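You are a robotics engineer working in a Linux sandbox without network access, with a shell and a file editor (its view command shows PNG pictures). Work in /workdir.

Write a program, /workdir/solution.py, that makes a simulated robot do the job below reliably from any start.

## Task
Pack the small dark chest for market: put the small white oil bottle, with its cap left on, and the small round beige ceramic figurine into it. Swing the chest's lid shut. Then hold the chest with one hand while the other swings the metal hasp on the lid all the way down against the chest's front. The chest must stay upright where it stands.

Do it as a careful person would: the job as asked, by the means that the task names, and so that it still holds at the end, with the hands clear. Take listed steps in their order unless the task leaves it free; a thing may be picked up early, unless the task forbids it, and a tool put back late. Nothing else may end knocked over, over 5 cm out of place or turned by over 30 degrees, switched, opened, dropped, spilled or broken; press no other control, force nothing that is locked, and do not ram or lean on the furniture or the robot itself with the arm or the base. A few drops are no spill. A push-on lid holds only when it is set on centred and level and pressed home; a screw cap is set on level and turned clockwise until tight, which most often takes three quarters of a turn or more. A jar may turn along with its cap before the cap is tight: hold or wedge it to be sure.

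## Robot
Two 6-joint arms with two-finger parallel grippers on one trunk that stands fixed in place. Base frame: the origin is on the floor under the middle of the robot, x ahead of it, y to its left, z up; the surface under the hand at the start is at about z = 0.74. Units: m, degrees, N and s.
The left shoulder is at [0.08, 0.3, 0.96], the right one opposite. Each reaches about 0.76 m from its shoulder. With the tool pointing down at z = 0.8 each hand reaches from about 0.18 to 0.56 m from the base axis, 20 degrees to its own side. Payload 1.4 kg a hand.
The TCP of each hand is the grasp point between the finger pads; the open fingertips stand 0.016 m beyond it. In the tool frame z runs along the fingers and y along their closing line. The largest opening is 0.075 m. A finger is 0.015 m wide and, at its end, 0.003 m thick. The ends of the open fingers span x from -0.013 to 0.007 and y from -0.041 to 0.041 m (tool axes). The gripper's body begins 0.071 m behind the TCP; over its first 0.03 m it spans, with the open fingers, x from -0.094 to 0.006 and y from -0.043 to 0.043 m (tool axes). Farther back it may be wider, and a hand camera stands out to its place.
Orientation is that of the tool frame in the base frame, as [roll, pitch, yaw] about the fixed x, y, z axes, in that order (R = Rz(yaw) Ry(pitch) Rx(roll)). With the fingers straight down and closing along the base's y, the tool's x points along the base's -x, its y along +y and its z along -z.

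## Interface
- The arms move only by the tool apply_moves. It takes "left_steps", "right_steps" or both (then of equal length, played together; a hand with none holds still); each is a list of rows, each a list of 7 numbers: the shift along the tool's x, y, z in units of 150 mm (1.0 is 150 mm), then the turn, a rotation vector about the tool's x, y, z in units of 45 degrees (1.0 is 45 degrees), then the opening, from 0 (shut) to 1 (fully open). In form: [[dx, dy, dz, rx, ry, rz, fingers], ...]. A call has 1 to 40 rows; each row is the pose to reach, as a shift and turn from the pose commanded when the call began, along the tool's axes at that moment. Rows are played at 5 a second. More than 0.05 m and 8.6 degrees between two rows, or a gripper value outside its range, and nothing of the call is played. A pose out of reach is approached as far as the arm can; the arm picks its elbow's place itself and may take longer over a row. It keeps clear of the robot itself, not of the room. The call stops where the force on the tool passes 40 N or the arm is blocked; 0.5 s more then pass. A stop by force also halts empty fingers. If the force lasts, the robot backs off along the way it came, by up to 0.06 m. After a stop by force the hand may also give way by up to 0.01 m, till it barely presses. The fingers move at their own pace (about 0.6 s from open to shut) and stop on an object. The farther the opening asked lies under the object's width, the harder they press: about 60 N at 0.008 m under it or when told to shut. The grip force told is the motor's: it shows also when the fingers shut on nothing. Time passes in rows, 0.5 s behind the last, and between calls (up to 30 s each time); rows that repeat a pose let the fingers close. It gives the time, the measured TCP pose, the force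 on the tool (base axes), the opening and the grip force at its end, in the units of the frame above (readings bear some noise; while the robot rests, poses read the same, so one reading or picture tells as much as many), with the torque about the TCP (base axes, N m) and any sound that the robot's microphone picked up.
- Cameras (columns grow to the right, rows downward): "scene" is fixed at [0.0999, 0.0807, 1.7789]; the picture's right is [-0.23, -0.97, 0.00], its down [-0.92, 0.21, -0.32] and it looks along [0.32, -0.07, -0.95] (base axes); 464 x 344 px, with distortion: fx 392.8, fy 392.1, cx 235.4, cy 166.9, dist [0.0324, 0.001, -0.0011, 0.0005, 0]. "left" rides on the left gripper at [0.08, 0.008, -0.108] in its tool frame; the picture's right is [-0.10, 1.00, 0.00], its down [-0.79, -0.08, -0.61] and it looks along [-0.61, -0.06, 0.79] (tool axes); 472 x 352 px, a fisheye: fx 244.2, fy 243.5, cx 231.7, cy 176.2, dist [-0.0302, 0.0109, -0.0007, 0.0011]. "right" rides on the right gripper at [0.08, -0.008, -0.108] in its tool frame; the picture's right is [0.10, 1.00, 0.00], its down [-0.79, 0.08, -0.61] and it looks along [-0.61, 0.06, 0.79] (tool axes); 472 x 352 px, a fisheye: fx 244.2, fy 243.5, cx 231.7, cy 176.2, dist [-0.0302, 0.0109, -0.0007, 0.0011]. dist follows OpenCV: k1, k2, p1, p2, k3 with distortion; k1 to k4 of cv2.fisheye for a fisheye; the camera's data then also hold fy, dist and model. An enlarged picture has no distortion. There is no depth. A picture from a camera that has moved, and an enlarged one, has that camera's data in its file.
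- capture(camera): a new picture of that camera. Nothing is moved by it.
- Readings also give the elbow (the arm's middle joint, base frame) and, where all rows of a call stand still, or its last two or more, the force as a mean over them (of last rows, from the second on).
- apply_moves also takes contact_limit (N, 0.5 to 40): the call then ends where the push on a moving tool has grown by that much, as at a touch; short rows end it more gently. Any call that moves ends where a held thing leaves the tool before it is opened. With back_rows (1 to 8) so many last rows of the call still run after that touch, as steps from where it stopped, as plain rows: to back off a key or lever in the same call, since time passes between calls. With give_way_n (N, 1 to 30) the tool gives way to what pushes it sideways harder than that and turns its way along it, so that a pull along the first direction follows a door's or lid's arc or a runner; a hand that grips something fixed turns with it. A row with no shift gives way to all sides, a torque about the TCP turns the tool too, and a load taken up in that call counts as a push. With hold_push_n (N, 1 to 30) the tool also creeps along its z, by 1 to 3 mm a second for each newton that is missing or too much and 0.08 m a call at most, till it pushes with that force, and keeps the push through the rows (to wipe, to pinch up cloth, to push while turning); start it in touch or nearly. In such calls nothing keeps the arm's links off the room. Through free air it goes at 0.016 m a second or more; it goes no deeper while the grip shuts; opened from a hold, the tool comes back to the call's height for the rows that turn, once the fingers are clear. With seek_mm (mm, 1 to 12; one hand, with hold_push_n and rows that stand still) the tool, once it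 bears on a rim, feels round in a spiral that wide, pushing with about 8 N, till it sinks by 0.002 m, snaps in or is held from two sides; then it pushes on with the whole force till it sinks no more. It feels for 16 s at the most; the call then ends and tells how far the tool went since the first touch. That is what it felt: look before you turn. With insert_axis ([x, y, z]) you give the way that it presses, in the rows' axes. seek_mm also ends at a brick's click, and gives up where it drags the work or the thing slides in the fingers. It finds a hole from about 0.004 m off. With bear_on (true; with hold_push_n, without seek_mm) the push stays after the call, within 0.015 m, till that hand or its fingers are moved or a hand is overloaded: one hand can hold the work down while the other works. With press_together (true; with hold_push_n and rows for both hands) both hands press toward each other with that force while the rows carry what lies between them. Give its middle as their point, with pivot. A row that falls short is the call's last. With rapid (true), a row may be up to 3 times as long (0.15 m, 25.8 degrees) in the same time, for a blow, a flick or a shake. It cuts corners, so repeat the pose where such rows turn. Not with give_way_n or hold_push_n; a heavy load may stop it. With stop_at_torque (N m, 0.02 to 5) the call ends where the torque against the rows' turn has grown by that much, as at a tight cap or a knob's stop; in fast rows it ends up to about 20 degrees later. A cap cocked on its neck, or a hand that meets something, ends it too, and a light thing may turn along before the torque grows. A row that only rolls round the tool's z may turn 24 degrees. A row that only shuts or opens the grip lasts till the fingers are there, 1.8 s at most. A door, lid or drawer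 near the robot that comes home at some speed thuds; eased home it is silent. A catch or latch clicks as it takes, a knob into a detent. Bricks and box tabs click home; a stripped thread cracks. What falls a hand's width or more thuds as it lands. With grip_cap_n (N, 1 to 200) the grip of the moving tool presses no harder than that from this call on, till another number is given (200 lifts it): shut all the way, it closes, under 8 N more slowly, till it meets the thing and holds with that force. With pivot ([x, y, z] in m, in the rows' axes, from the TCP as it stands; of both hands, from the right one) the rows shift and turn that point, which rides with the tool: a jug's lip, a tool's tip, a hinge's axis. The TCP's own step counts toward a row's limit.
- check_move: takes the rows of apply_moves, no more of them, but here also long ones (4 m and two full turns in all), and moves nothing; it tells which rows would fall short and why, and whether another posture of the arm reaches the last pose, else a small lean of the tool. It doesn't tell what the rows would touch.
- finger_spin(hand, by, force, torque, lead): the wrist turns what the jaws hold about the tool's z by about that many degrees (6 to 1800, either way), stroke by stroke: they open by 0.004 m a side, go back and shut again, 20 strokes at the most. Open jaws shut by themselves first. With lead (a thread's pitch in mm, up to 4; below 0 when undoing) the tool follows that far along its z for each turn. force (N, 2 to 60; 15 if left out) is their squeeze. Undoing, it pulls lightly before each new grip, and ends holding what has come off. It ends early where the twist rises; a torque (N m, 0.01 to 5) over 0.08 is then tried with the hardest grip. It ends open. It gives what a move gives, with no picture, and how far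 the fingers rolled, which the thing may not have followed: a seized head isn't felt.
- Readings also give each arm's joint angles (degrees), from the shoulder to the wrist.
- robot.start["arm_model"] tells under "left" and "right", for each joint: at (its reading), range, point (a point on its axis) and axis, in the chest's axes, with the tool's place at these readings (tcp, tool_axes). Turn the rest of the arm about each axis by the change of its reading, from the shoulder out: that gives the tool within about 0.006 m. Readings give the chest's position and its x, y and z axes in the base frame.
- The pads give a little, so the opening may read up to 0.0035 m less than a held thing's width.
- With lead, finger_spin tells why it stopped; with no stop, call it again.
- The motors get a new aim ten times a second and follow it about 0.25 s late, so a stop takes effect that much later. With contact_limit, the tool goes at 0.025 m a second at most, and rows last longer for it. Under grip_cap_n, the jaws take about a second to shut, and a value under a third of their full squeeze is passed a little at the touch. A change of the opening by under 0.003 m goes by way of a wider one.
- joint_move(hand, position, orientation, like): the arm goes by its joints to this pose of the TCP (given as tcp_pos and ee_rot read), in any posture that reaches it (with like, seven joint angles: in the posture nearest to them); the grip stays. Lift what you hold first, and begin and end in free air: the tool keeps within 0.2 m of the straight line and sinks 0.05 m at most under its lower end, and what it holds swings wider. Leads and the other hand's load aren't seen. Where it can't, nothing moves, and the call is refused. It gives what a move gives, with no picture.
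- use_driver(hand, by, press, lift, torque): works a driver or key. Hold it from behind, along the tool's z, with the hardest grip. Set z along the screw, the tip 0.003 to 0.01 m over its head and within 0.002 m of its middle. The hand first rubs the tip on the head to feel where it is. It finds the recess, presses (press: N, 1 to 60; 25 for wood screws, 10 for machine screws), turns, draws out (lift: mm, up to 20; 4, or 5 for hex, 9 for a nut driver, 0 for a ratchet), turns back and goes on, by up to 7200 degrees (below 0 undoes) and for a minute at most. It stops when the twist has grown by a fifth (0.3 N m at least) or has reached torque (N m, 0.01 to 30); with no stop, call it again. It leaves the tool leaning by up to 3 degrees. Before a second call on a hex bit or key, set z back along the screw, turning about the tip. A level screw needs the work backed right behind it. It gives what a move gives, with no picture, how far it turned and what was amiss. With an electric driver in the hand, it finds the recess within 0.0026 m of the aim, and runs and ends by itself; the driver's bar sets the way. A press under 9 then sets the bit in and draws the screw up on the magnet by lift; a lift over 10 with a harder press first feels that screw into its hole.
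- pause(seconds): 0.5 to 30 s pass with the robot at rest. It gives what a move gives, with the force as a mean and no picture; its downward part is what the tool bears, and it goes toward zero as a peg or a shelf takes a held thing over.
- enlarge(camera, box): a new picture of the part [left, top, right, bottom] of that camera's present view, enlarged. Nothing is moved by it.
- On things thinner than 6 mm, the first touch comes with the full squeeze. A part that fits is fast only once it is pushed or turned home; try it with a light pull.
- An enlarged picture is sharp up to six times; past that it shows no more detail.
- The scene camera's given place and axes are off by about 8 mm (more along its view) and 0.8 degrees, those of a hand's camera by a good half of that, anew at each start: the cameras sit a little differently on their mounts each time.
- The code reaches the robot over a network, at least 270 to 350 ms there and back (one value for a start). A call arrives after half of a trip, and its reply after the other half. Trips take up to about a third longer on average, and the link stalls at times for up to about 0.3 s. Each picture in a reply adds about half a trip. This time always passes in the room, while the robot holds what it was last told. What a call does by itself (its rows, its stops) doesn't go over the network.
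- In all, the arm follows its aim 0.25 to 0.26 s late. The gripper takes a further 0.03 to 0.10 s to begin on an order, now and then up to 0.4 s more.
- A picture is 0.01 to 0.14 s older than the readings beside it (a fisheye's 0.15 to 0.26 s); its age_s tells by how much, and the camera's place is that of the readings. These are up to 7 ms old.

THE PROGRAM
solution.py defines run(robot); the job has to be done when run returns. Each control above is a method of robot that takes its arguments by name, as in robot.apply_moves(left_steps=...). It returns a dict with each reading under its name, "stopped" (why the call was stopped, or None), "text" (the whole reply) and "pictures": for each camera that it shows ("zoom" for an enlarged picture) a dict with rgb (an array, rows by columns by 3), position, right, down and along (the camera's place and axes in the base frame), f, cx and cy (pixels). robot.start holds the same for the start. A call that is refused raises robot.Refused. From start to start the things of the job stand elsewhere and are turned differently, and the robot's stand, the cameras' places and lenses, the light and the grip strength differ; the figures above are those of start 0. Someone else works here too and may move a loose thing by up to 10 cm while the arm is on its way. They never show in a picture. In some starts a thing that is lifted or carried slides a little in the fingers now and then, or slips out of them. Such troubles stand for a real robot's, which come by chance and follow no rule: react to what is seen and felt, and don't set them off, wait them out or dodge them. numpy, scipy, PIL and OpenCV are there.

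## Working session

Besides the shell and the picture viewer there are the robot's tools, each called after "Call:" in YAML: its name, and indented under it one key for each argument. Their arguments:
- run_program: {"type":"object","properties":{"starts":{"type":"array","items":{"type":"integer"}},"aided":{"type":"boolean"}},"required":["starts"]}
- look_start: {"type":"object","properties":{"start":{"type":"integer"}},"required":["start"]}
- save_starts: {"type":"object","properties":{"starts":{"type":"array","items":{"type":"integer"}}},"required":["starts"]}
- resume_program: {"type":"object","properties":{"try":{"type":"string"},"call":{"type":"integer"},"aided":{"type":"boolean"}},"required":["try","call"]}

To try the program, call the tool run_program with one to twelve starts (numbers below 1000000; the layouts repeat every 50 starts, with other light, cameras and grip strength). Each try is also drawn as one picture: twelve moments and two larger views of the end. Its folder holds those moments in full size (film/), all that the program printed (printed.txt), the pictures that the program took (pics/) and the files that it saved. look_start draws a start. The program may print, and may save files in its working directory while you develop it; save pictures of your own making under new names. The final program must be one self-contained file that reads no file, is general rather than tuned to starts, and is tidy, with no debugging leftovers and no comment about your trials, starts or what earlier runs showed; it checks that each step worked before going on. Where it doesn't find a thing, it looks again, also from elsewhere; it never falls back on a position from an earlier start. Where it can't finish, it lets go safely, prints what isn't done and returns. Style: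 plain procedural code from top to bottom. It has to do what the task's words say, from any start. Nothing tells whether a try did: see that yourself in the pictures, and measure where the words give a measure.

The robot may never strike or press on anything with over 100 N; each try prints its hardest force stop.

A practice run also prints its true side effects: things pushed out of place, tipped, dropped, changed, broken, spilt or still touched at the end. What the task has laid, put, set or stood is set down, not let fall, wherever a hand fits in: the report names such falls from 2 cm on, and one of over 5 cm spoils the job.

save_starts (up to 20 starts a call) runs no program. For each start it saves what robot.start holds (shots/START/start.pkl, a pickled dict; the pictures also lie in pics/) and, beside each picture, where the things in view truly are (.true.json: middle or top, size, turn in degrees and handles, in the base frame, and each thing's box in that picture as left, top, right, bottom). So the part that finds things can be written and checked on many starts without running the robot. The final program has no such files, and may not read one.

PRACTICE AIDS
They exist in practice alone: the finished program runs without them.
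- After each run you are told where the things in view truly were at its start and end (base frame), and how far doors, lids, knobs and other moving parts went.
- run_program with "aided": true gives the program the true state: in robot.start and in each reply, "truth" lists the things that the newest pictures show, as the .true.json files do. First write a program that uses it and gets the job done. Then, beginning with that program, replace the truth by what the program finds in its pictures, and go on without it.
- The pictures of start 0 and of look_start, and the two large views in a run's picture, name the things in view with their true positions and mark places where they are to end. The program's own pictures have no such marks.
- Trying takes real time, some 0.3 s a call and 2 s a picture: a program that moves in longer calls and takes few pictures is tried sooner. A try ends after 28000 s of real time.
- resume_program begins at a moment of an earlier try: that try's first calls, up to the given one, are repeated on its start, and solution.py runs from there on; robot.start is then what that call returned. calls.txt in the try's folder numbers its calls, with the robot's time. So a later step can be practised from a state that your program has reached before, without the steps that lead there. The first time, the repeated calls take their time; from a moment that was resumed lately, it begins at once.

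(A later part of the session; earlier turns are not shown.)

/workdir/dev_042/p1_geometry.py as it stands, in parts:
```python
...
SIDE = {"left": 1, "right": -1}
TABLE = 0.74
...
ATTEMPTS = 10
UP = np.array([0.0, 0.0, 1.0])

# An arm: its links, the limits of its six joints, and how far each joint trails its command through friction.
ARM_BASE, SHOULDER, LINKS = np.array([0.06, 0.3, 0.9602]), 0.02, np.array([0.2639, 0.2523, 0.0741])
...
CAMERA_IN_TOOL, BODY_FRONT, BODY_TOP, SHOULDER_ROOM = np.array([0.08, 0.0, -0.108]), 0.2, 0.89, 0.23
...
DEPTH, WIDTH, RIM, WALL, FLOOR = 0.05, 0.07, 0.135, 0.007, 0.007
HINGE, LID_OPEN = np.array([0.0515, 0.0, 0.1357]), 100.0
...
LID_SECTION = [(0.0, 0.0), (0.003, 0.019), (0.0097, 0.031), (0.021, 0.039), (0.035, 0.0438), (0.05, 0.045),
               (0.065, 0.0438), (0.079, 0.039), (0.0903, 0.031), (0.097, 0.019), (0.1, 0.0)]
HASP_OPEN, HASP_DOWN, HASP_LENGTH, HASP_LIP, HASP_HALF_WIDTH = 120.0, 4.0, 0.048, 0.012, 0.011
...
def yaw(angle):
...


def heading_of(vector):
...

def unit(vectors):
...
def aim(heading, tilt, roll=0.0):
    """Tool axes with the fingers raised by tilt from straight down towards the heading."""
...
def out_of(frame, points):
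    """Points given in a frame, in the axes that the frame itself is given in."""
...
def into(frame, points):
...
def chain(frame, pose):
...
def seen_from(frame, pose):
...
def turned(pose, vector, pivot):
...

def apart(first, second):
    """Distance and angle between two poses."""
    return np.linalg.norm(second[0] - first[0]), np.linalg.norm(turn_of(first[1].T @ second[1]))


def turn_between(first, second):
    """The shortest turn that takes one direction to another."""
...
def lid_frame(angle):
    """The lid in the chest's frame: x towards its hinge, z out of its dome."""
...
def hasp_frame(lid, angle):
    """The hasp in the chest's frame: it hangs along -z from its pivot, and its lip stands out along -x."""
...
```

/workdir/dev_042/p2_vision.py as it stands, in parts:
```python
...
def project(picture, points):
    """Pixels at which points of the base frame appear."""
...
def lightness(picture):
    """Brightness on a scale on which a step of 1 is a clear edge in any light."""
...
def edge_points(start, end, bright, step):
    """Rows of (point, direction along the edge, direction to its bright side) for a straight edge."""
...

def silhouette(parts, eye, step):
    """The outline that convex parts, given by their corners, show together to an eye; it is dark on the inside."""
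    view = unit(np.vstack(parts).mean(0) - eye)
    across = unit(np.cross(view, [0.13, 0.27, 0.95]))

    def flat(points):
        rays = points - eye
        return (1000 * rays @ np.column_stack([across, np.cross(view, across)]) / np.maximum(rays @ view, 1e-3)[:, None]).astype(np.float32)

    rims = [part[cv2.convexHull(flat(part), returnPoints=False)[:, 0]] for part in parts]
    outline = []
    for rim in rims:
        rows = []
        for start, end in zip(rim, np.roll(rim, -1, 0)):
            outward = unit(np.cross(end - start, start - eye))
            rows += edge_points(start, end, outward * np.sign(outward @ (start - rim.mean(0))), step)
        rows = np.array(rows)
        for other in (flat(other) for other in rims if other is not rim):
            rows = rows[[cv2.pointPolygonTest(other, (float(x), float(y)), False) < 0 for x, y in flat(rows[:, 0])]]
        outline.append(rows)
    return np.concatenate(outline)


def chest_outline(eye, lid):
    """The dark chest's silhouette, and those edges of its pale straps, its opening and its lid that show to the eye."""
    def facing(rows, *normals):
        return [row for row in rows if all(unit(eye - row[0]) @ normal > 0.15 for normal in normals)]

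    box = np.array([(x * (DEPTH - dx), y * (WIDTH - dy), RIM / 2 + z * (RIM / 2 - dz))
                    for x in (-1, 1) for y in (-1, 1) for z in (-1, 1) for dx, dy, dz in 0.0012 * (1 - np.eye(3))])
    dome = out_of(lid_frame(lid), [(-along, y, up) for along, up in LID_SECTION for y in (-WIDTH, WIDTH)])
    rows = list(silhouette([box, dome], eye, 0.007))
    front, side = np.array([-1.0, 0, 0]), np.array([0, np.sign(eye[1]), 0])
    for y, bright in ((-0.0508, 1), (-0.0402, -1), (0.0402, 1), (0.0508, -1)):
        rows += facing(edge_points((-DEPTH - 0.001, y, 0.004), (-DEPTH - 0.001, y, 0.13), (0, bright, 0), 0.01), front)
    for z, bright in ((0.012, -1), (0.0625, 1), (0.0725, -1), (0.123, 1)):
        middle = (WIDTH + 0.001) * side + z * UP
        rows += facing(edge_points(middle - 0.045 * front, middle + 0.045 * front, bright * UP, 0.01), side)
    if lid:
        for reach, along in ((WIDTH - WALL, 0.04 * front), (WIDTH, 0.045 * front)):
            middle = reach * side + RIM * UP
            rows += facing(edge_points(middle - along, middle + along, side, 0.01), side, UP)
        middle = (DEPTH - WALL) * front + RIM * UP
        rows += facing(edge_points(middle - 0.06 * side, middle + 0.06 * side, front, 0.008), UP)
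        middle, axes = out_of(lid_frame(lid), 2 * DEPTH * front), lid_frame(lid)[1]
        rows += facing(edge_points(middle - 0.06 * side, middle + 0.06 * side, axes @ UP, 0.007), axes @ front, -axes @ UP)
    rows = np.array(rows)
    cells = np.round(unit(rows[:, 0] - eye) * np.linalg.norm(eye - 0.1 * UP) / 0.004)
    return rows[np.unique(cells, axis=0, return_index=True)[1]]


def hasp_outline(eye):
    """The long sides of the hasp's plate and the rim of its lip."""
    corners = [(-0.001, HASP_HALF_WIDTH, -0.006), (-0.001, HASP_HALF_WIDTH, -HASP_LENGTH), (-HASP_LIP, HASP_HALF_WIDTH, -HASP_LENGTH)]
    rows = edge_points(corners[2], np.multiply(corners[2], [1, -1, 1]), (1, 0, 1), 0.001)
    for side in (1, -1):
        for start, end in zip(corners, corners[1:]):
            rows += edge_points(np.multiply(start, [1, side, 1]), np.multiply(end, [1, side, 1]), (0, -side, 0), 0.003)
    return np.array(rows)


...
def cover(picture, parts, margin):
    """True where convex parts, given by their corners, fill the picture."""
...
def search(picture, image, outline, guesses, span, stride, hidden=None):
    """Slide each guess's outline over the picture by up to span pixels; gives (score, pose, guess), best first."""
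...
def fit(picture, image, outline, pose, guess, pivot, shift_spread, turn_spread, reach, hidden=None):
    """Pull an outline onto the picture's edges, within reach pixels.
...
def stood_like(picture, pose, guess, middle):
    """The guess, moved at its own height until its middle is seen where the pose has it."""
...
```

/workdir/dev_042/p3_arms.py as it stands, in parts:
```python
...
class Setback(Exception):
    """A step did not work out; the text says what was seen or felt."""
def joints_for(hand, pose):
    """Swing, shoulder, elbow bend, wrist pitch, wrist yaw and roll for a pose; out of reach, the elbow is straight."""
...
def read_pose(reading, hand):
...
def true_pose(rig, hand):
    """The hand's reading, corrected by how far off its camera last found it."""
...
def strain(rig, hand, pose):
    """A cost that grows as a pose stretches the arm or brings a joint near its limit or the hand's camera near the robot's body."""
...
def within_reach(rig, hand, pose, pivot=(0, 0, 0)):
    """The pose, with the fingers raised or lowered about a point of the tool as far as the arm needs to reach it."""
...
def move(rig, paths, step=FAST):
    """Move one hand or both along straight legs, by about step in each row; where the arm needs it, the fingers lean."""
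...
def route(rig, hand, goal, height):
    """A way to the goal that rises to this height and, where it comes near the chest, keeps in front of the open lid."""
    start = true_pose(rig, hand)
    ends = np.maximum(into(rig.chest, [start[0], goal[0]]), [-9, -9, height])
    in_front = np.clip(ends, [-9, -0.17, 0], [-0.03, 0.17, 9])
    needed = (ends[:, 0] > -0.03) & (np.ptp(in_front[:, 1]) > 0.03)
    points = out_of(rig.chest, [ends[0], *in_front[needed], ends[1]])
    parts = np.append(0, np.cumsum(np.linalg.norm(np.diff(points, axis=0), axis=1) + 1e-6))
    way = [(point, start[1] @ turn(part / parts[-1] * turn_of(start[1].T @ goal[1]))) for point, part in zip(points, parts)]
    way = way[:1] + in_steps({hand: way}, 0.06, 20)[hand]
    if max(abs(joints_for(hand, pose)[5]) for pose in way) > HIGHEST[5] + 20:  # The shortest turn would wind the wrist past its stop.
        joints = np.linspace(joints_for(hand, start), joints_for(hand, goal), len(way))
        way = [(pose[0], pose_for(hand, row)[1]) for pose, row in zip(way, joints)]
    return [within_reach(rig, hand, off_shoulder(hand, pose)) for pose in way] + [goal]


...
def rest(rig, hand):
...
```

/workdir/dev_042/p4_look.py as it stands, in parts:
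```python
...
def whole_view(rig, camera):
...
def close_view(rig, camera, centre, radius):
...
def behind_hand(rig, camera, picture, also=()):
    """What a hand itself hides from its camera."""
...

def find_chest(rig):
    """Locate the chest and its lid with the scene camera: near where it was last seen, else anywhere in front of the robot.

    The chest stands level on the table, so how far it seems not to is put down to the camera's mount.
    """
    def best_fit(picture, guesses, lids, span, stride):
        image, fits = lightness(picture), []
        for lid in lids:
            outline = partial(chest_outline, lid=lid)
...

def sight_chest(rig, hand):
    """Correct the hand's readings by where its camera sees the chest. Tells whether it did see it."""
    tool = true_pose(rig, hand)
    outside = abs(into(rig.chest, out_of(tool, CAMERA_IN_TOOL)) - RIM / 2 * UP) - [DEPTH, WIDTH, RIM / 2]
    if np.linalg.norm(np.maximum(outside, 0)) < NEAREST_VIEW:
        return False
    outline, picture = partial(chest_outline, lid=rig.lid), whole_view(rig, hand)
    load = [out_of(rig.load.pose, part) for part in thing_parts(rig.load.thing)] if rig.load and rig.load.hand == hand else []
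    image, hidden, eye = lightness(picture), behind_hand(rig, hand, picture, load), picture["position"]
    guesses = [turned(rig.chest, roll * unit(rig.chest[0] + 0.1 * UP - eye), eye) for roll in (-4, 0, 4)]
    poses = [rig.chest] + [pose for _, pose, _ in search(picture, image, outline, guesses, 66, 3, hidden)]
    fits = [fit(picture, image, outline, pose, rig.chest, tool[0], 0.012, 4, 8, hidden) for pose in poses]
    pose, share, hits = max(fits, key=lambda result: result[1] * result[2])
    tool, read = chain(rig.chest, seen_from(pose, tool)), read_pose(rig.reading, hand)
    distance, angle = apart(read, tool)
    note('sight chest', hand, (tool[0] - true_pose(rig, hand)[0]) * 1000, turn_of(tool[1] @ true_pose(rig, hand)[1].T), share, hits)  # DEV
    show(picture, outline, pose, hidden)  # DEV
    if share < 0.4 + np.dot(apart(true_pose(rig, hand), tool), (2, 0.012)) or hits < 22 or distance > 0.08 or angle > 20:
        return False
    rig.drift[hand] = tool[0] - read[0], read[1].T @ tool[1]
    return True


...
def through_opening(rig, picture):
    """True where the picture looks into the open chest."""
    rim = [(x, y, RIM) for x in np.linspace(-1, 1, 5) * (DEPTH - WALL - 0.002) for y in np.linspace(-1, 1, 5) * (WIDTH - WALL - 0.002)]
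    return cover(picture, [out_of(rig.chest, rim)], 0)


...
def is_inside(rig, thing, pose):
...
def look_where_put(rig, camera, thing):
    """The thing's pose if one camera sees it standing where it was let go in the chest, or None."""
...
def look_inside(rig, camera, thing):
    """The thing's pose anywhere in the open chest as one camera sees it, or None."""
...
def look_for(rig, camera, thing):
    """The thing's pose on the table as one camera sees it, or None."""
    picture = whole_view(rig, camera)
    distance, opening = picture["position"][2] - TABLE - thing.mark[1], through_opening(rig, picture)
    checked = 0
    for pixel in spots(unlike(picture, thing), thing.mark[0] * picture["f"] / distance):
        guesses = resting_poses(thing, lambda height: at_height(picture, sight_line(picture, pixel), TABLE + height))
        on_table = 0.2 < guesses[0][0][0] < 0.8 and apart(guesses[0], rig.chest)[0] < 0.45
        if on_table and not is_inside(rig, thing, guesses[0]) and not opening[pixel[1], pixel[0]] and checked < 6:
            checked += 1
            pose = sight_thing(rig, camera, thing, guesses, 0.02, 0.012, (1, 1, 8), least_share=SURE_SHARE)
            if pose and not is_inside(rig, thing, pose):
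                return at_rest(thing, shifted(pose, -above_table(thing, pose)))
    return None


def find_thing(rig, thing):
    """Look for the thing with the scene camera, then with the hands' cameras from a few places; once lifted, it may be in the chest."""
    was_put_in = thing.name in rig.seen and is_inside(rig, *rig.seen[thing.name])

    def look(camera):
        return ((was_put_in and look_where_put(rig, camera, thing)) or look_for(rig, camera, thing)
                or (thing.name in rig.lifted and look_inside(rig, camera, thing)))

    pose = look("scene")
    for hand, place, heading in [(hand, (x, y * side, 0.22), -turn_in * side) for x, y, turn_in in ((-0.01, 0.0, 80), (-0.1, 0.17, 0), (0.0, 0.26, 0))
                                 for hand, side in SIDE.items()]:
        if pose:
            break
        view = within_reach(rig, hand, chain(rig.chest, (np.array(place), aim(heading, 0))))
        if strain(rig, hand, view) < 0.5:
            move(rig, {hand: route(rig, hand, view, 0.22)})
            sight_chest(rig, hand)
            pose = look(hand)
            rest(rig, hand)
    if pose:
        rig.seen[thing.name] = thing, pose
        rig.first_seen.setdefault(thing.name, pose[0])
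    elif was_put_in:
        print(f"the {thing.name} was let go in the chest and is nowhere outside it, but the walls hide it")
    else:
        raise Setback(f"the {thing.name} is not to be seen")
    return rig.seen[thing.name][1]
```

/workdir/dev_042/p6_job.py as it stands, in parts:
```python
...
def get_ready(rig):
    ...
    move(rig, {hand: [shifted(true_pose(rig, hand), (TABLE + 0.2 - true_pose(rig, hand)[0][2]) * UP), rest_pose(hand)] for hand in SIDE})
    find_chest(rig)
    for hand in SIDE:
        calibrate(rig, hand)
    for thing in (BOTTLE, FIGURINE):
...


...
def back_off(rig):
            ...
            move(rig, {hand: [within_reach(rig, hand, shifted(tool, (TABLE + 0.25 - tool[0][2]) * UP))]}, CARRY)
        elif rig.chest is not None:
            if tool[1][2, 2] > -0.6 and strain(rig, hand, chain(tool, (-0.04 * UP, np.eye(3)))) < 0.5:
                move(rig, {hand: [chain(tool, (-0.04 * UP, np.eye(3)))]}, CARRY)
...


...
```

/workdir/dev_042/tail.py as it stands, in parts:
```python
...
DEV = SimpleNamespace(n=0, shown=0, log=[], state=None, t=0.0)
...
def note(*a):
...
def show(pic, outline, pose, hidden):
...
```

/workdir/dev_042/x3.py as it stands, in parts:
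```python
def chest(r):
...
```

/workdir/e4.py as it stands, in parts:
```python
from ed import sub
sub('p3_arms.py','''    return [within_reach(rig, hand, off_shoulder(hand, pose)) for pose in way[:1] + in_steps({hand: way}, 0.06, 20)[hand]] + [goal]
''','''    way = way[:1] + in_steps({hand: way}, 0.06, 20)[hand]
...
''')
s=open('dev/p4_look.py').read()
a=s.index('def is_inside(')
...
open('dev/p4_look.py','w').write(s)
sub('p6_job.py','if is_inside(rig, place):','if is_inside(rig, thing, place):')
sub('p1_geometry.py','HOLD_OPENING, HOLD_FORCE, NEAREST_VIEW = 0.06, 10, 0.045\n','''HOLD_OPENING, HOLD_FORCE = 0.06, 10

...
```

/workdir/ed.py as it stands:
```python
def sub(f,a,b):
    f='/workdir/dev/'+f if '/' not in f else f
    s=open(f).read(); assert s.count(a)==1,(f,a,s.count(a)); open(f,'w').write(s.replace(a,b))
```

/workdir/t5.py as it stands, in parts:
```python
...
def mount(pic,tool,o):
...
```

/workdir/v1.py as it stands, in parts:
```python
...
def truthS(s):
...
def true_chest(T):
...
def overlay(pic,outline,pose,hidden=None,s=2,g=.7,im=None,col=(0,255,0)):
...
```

View /workdir/m.png

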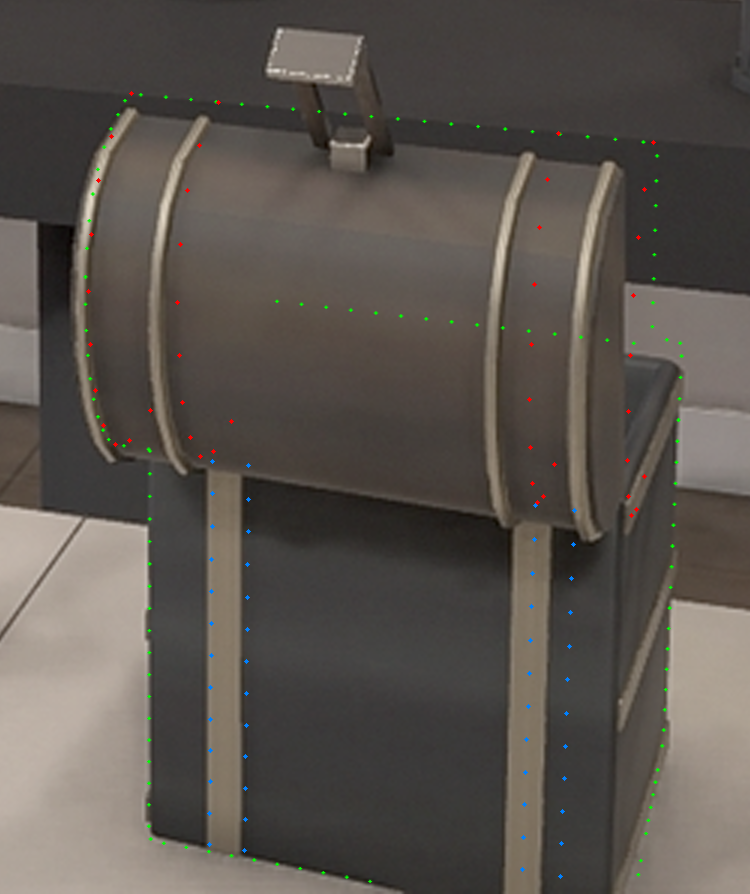

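```bash
cd /workdir && cat > e5.py <<'E'
from ed import sub
sub('p2_vision.py','''def silhouette(parts, eye, step):
    """The outline that convex parts, given by their corners, show together to an eye; it is dark on the inside."""''',
'''def silhouette(parts, eye, step, marks=()):
    """The outline that convex parts, given by their corners, show together to an eye; it is dark on the inside.

    Marks are further edges on the first part; they are kept where no other part covers them.
    """''')
sub('p2_vision.py','''    for rim in rims:
        rows = []
''','''    for rim in rims:
        rows = list(marks) if rim is rims[0] else []
''')
s=open('dev/p2_vision.py').read()
a=s.index('def chest_outline'); b=s.index('def hasp_outline')
s=s[:a]+'''def dome_corners(lid):
    return out_of(lid_frame(lid), [(-along, y, up) for along, up in LID_SECTION for y in (-WIDTH, WIDTH)])


def chest_outline(eye, lid):
    """The dark chest's silhouette, and those edges of its pale straps and ribs, its opening and its lid that show to the eye."""
    def facing(rows, *normals):
        return [row for row in rows if all(unit(eye - row[0]) @ normal > 0.15 for normal in normals)]

    front, side, marks = np.array([-1.0, 0, 0]), np.array([0, np.sign(eye[1]), 0]), []
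    for face, (y, bright) in product((front, -front), ((-0.0508, 1), (-0.0402, -1), (0.0402, 1), (0.0508, -1))):
        foot = (DEPTH + 0.001) * face + [0, y, 0]
        marks += facing(edge_points(foot + 0.004 * UP, foot + 0.13 * UP, (0, bright, 0), 0.01), face)
    for z, bright in ((0.012, -1), (0.0625, 1), (0.0725, -1), (0.123, 1)):
        middle = (WIDTH + 0.001) * side + z * UP
        marks += facing(edge_points(middle - 0.045 * front, middle + 0.045 * front, bright * UP, 0.01), side)
    if lid:
        for reach, along in ((WIDTH - WALL, 0.04 * front), (WIDTH, 0.045 * front)):
            middle = reach * side + RIM * UP
            marks += facing(edge_points(middle - along, middle + along, side, 0.01), side, UP)
        middle = (DEPTH - WALL) * front + RIM * UP
        marks += facing(edge_points(middle - 0.06 * side, middle + 0.06 * side, front, 0.008), UP)
    box = np.array([(x * (DEPTH - dx), y * (WIDTH - dy), RIM / 2 + z * (RIM / 2 - dz))
                    for x in (-1, 1) for y in (-1, 1) for z in (-1, 1) for dx, dy, dz in 0.0012 * (1 - np.eye(3))])
    rows = list(silhouette([box, dome_corners(lid)], eye, 0.007, marks))
    if lid:
        middle, axes = out_of(lid_frame(lid), 2 * DEPTH * front), lid_frame(lid)[1]
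        rows += facing(edge_points(middle - 0.06 * side, middle + 0.06 * side, axes @ UP, 0.007), axes @ front, -axes @ UP)
    rows = np.array(rows)
    cells = np.round(unit(rows[:, 0] - eye) * np.linalg.norm(eye - 0.1 * UP) / 0.004)
    return rows[np.unique(cells, axis=0, return_index=True)[1]]


'''+s[b:]
open('dev/p2_vision.py','w').write(s)
E
python3 e5.py && cat > t48.py <<'E'
from v1 import *
import pickle
def load(p):
    L=[];f=open(p+'/log.pkl','rb')
    while True:
        try: L.append(pickle.load(f))
        except EOFError: return L
if __name__=='__main__':
  L=load('runs/042_start125')
  pic=L[3][3]['pictures']['zoom']
  T=truthS(125); C=true_chest(T)
  o=partial(chest_outline,lid=100)
  _,pose,_=search(pic,lightness(pic),o,[C],24,4)[0]
  pose=stood_like(pic,pose,C,[0,0,.1])
  for r in (8,4):
    pose,share,hits=fit(pic,lightness(pic),o,pose,pose,pose[0],(0.02,0.02,0.015),(0.8,0.8,10),r)
    print(pose[0],C[0],share)
  im=overlay(pic,o,pose,s=3)
  for y in (-0.069,-0.045,0.045,0.069):
    P=out_of(chain(pose,lid_frame(100)),[(-a,y,u) for a,u in LID_SECTION])
    for p in project(pic,P): cv2.circle(im,tuple(np.round(((p+.5)*3-.5)).astype(int)),2,(255,0,0),-1)
  cv2.imwrite('m.png',im[150:,350:1100,::-1])
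E
python3 t48.py
```

```text
[0.47556893 0.20119999 0.72455766] [0.47398538 0.20358146 0.74      ] 0.6431783
[0.47532708 0.20112124 0.72431209] [0.47398538 0.20358146 0.74      ] 0.64438033
```

View /workdir/m.png

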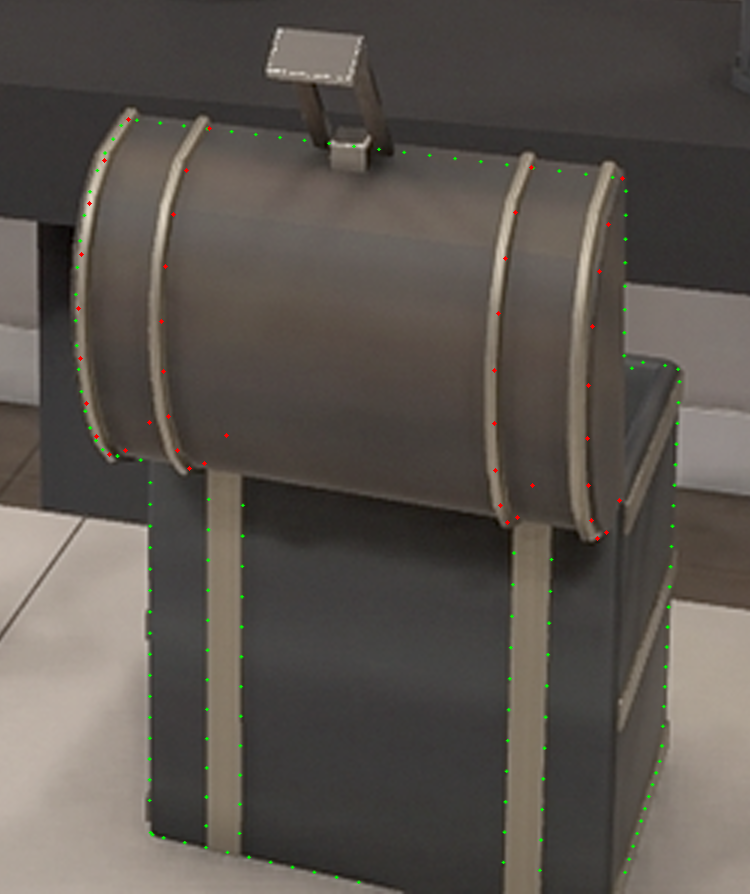

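```bash
cd /workdir && cat > e6.py <<'E'
from ed import sub
sub('p2_vision.py','of its pale straps and ribs, its opening','of its pale straps, its opening')
s=open('dev/p4_look.py').read()
a=s.index('def find_chest'); b=s.index('def sight_chest')
s=s[:a]+'''def look_around(rig, look, views):
    """What look finds with the scene camera or, failing that, with a hand's camera from one of these (hand, pose) views."""
    found = look("scene")
    for hand, view in views:
        view = within_reach(rig, hand, view)
        if found is None and strain(rig, hand, view) < 0.5:
            move(rig, {hand: route(rig, hand, view, 0.22)})
            found = look(hand)
            rest(rig, hand)
    return found


def overlooks():
    """Views from high at the table's near edge, clear of wherever the chest may stand."""
    return [(hand, (np.array([x, y * side, TABLE + 0.27]), aim(-turn_in * side, 25)))
            for x, y, turn_in in ((0.3, 0.26, 50), (0.31, 0.1, 15)) for hand, side in SIDE.items()]


def locate_chest(rig, camera):
    """The chest's pose as a camera shows it, the same stood level on the table, and the lid's angle; or None.

    It is sought near where it was last seen, else anywhere in front of the robot.
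    """
    sway = 0.8 if camera == "scene" else 4

    def best_fit(picture, guesses, lids, span, stride):
        image, hidden, fits = lightness(picture), behind_hand(rig, camera, picture), []
        for lid in lids:
            outline = partial(chest_outline, lid=lid)
            for _, pose, guess in search(picture, image, outline, guesses, span, stride, hidden)[:4]:
                pose = stood_like(picture, pose, guess, [0, 0, 0.1])
                fits.append((*fit(picture, image, outline, pose, pose, pose[0], (0.02, 0.02, 0.015), (sway, sway, 10), 2 * stride, hidden), lid))
        note('lids', [(f[3], f[1], f[2]) for f in fits[::len(fits) // len(lids)]])  # DEV
        pose, share, _, lid = max(fits, key=lambda result: result[1] * result[2] * (1.15 if result[3] == rig.lid else 1))
        show(picture, partial(chest_outline, lid=lid), pose, hidden)  # DEV
        return pose, (np.array([*pose[0][:2], TABLE]), yaw(heading_of(pose[1][:, 0]))), share, lid

    for attempt in range(2):
        guess = rig.chest
        if guess is None or attempt:
            picture = whole_view(rig, camera)
            guesses = [(np.array([x, y, TABLE]), yaw(angle)) for x in (0.38, 0.48, 0.58) for y in (-0.2, -0.07, 0.07, 0.2) for angle in range(-60, 61, 10)]
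            guess = best_fit(picture, guesses, {rig.lid, LID_OPEN}, int(0.12 * picture["f"]), 2)[1]
        picture = close_view(rig, camera, out_of(guess, [0.02, 0, 0.1]), 0.15)
        seen, level, share, lid = best_fit(picture, [guess], (LID_OPEN, 90, 80, 70, 0), 24, 4)
        note(camera + ' chest', level[0] * 1000, heading_of(level[1][:, 0]), share, lid)  # DEV
        if share > 0.62:
            return seen, level, lid
    return None
'''+s[b:]
E
echo; sed -n 1,30p t45.py
```

```text
import glob,re,sys,numpy as np
rows=[]
for f in sorted(glob.glob('runs/0[234]*/notes.txt')):
    L=open(f,errors='ignore').read().splitlines(); T={}; C=None
    for i,l in enumerate(L):
        w=l.split()
        if 'TRUTH' in l:
            m=re.search(r'chest \[(\S+) (\S+) \S+\] yaw (\S+)',l)
            if m: C=[float(x) for x in m.groups()]
            for k in('bottle','fig'):
                m=re.search(k+r' \[(\S+) (\S+) (\S+)\] tilt (\d+)',l)
                if m: T[k[:3]]=np.array([float(x) for x in m.groups()])
        m=re.match(r'(\d+) t\d+ sight (bottle|figurine) (\w+) \(\[(.*?)\] \[(.*?)\]\) (\S+) (\S+) ?(\w*)',l)
        if m and C and m[2][:3] in T:
            p=np.array(m[4].split(),float); z=np.array(m[5].split(),float); c=p+z*(41 if m[2]=='bottle' else 33)
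            a=np.radians(C[2]); t=T[m[2][:3]]; tp=np.array([C[0]+np.cos(a)*t[0]-np.sin(a)*t[1],C[1]+np.sin(a)*t[0]+np.cos(a)*t[1],740+t[2]])
            e=np.linalg.norm((c-tp)[:2]); rows.append((m[2],m[3]=='scene',m[8],e,float(m[6]),float(m[7]),f.split('/')[1],m[1],t[3],abs(t[0])<50 and abs(t[1])<70,z[2]>.7))
for nm in('bottle','figurine'):
  for ins in('inside',''):
    for sc in(True,False):
        R=[r for r in rows if r[0]==nm and r[1]==sc and r[2]==ins]
        good=sorted([r for r in R if r[3]<25 and (r[8]<45)==r[10]],key=lambda r:r[4]); bad=sorted([r for r in R if r[3]>=25],key=lambda r:-r[4])
        print(nm,ins,'scene' if sc else 'hand',len(good),len(bad))
        print('   good',*['%.2f/%.0f(%s@%s t%d)'%(r[4],r[5],r[6].replace('_start','s'),r[7],r[8]) for r in good[:6]])
        print('   bad ',*['%.2f/%.0f(%s@%s e%.0f%s%s)'%(r[4],r[5],r[6].replace('_start','s'),r[7],r[3],' in'*bool(r[9]),' up'*bool(r[10])) for r in bad[:8]])
```

```bash
cd /workdir && cat > e6.py <<'E'
from ed import sub
sub('p2_vision.py','of its pale straps and ribs, its opening','of its pale straps, its opening')
s=open('dev/p4_look.py').read()
a=s.index('def find_chest'); b=s.index('def sight_chest')
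s=s[:a]+'''def look_around(rig, look, views):
    """What look finds with the scene camera or, while it gives None, with a hand's camera from one of these (hand, pose) views."""
    found = look("scene")
    for hand, view in views:
        view = within_reach(rig, hand, view)
        if found is None and strain(rig, hand, view) < 0.5:
            move(rig, {hand: route(rig, hand, view, 0.22)})
            found = look(hand)
            rest(rig, hand)
    return found


def overlooks():
    """Views from high over the table's near edge, clear of the chest wherever it stands."""
    return [(hand, (np.array([x, y * side, TABLE + 0.27]), aim(-turn_in * side, 25)))
            for x, y, turn_in in ((0.3, 0.26, 50), (0.31, 0.1, 15)) for hand, side in SIDE.items()]


def correct_hand(rig, hand, tool):
    """Note that the hand truly is at this pose."""
    read = read_pose(rig.reading, hand)
    rig.drift[hand] = tool[0] - read[0], read[1].T @ tool[1]


def locate_chest(rig, camera):
    """Locate the chest and its lid with one camera: near where it was last seen, else anywhere ahead. Gives None if that fails.

    The chest stands level on the table, so how far it seems not to is put down to the camera's mount or the hand's readings.
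    """
    def best_fit(picture, guesses, lids, span, stride):
        image, hidden, fits = lightness(picture), behind_hand(rig, camera, picture), []
        sway = 0.8 if camera == "scene" else 4
        for lid in lids:
            outline = partial(chest_outline, lid=lid)
            for _, pose, guess in search(picture, image, outline, guesses, span, stride, hidden)[:4]:
                pose = stood_like(picture, pose, guess, [0, 0, 0.1])
                fits.append((*fit(picture, image, outline, pose, pose, pose[0], (0.02, 0.02, 0.015), (sway, sway, 10), 2 * stride, hidden), lid))
        note('lids', [(f[3], f[1], f[2]) for f in fits[::max(1, len(fits) // len(lids))]])  # DEV
        return max(fits, key=lambda result: result[1] * result[2] * (1.15 if result[3] == rig.lid else 1), default=(guesses[0], 0, 0, 0))

    for anywhere in (not rig.chest, True):
        guess = rig.chest
        if anywhere:
            picture = whole_view(rig, camera)
            guesses = [(AHEAD[0] + [x, y, 0], yaw(angle)) for x in (-0.1, 0.1) for y in (-0.2, 0.0, 0.2) for angle in range(-60, 61, 10)]
            guess = levelled(best_fit(picture, guesses, {rig.lid, LID_OPEN}, int(0.12 * picture["f"]), 2)[0])
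        picture = close_view(rig, camera, out_of(guess, [0.02, 0, 0.1]), 0.15)
        seen, share, hits, lid = best_fit(picture, [guess], (LID_OPEN, 90, 80, 70, 0), 24, 4)
        note(camera + ' chest', seen[0] * 1000, heading_of(seen[1][:, 0]), share, hits, lid)  # DEV
        show(picture, partial(chest_outline, lid=lid), seen, behind_hand(rig, camera, picture))  # DEV
        if share > 0.62 and hits > 40:
            if camera == "scene":
                rig.chest, rig.mount[camera] = levelled(seen), chain(levelled(seen), seen_from(seen, rig.mount[camera]))
            else:
                rig.chest = rig.chest or levelled(turned(seen, turn_between(seen[1][:, 2], UP), picture["position"]))
                correct_hand(rig, camera, chain(rig.chest, seen_from(seen, true_pose(rig, camera))))
            rig.lid = lid
            return rig.chest
    return None


def find_chest(rig):
    if not look_around(rig, partial(locate_chest, rig), overlooks()):
        raise Setback("the chest is not to be seen")


def hasp_looks_down(rig, camera):
    """Whether no other angle of the hasp fits a camera's picture better than flat against the front; None if it cannot tell."""
    if not locate_chest(rig, camera):
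        return None
    picture = close_view(rig, camera, out_of(rig.chest, [-DEPTH - 0.01, 0, 0.125]), 0.06)
    behind, _, above = into(rig.chest, picture["position"]) - [-DEPTH, 0, RIM]
    if behind > 0.2 * above:
        return None
    image, hidden, angles = lightness(picture), behind_hand(rig, camera, picture), np.arange(0, HASP_OPEN + 1, 1.5)
    poses = [chain(rig.chest, hasp_frame(rig.lid, angle)) for angle in angles]
    found = [search(picture, np.dstack([image, -image]), hasp_outline, [pose], 2, 2, hidden) for pose in poses]
    scores = np.array([best[0][0] if best else 0.0 for best in found])
    note('hasp', camera, angles[np.argmax(scores)], np.array(scores[:12]), max(scores[12:]))  # DEV
    show(picture, hasp_outline, poses[np.argmax(scores)], hidden)  # DEV
    return rig.lid == 0 and scores[angles < HASP_DOWN].max() > scores.max() - 0.3


'''+s[b:]
a=s.index('def find_thing'); b=s.index('    if pose:\n        rig.seen[thing.name] = thing, pose')
s=s[:a]+'''def find_thing(rig, thing):
    """Look for the thing with the scene camera, then with the hands' cameras from a few places; once lifted, it may be in the chest."""
    was_put_in = thing.name in rig.seen and is_inside(rig, *rig.seen[thing.name])

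    def look(camera):
        if camera != "scene":
            sight_chest(rig, camera)
        pose = (was_put_in and look_where_put(rig, camera, thing)) or look_for(rig, camera, thing)
        return look_inside(rig, camera, thing) if pose is None and thing.name in rig.lifted else pose

    places = ((-0.01, 0.0, 80), (-0.1, 0.17, 0), (0.0, 0.26, 0))
    pose = look_around(rig, look, [(hand, chain(rig.chest, (np.array([x, y * side, 0.22]), aim(-turn_in * side, 0))))
                                   for x, y, turn_in in places for hand, side in SIDE.items()])
'''+s[b:]
open('dev/p4_look.py','w').write(s)
sub('p4_look.py','''    tool, read = chain(rig.chest, seen_from(pose, tool)), read_pose(rig.reading, hand)
    distance, angle = apart(read, tool)
''','''    tool = chain(rig.chest, seen_from(pose, tool))
    distance, angle = apart(read_pose(rig.reading, hand), tool)
''')
sub('p4_look.py','''    rig.drift[hand] = tool[0] - read[0], read[1].T @ tool[1]
    return True''','''    correct_hand(rig, hand, tool)
    return True''')
sub('p4_look.py','''    return cover(picture, [out_of(rig.chest, rim)], 0)''','''    return cover(picture, [out_of(rig.chest, rim)], 0) & ~cover(picture, [out_of(rig.chest, dome_corners(rig.lid))], 0)''')
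sub('p4_look.py','''distance, opening = picture["position"][2] - TABLE - thing.mark[1], through_opening(rig, picture)''',
 '''distance, opening = np.linalg.norm(into(rig.chest, picture["position"]) - thing.mark[1] * UP), through_opening(rig, picture)''')
sub('p1_geometry.py','''def apart(first, second):''','''def levelled(pose):
    """The pose, stood level on the table."""
    return np.array([*pose[0][:2], TABLE]), yaw(heading_of(pose[1][:, 0]))


def apart(first, second):''')
sub('p1_geometry.py','''UP = np.array([0.0, 0.0, 1.0])
''','''UP = np.array([0.0, 0.0, 1.0])
AHEAD = np.array([0.48, 0.0, TABLE]), np.eye(3)  # The middle of what both arms reach: the search for the chest begins there.
''')
sub('p3_arms.py','''    start = true_pose(rig, hand)
    ends = np.maximum(into(rig.chest, [start''','''    start, chest = true_pose(rig, hand), rig.chest or AHEAD
    ends = np.maximum(into(chest, [start''')
sub('p3_arms.py','points = out_of(rig.chest, [ends[0]','points = out_of(chest, [ends[0]')
sub('p6_job.py','''    find_chest(rig)
    if not hasp_looks_down(rig):
        raise Setback("the hasp still stands off the chest's front")''','''    if not look_around(rig, partial(hasp_looks_down, rig), overlooks()):
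        raise Setback("the hasp is not seen to lie against the chest's front")''')
sub('p6_job.py','        elif rig.chest is not None:\n','        else:\n')
E
python3 e6.py && python3 build.py && cat > t49.py <<'E'
# whole-view search on saved start pictures
from v1 import *
import v1
bad=0
for s in [int(a) for a in sys.argv[1:]]:
    st=pickle.load(open(f'shots/{s}/start.pkl','rb')); pic=st['pictures']['scene']; C=true_chest(truthS(s))
    t=time.time()
    guesses = [(AHEAD[0] + [x, y, 0], yaw(angle)) for x in (-0.1, 0.1) for y in (-0.2, 0.0, 0.2) for angle in range(-60, 61, 10)]
    o=partial(chest_outline,lid=100); im=lightness(pic); fits=[]
    for _,pose,g in search(pic,im,o,guesses,int(.12*pic['f']),2)[:4]:
        pose=stood_like(pic,pose,g,[0,0,.1]); fits.append(fit(pic,im,o,pose,pose,pose[0],(0.02,0.02,0.015),(.8,.8,10),4))
    p,sh,h=max(fits,key=lambda r:r[1]*r[2])
    print(s,np.round((p[0]-C[0])*1000),round(heading_of(p[1][:,0])-heading_of(C[1][:,0]),1),round(sh,2),round(h),round(time.time()-t,1))
E
python3 t49.py 125 575 1025 1475 1675 2025 2475 2525 2975 3325 1075 25 0 1 6; python3 - <<'E'
import sys; sys.path.insert(0,'/workdir')
from v1 import *
rig=SimpleNamespace(drift={h:(np.zeros(3),np.eye(3)) for h in SIDE})
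for h,v in overlooks():
    w=within_reach(rig,h,v); print(h,joints_for(h,w).round(),strain(rig,h,w),apart(v,w),out_of(w,CAMERA_IN_TOOL))
E
```

```text
1435 lines
125 [  1. -12. -15.] 12.7 0.59 79 3.5
575 [ -9.  -2. -18.] -0.0 0.79 125 3.5
1025 [ 9.  0. -7.] 0.2 0.75 165 5.0
1475 [-13.  15. -14.] 0.6 0.8 169 4.3
1675 [-8.  8. -8.] 0.8 0.84 176 3.6
2025 [-17.  11.  -9.] 0.8 0.82 217 4.2
2475 [  1.   4. -15.] -1.0 0.83 174 3.3
2525 [12. 20. -2.] -0.8 0.84 183 4.5
2975 [ 18. -10. -16.] 1.7 0.79 119 3.5
3325 [-34.  -9. -15.] -0.1 0.75 174 5.2
1075 [ 5. 23. -3.] 0.3 0.69 76 3.5
25 [-15.   6.  -6.] 1.6 0.85 160 4.2
0 [-10.  -6. -17.] 0.2 0.81 195 3.5
1 [  3.  -6. -17.] -0.7 0.8 186 4.4
6 [ 21. -20. -28.] -1.1 0.79 151 3.6
left [ -4. -16.  98.  80. -18.  43.] 0.0032213561237652007 (np.float64(0.0), np.float64(0.0)) [0.22405632 0.35050616 1.07407178]
right [  4. -16.  98.  80.  18. -43.] 0.0032213561237652007 (np.float64(0.0), np.float64(0.0)) [ 0.22405632 -0.35050616  1.07407178]
left [-41.  -2.  86.  73.  11. -24.] 0.0008667248272675934 (np.float64(0.0), np.float64(0.0)) [0.19587838 0.1305788  1.07407178]
right [ 41.  -2.  86.  73. -11.  24.] 0.0008667248272675934 (np.float64(0.0), np.float64(0.0)) [ 0.19587838 -0.1305788   1.07407178]
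```

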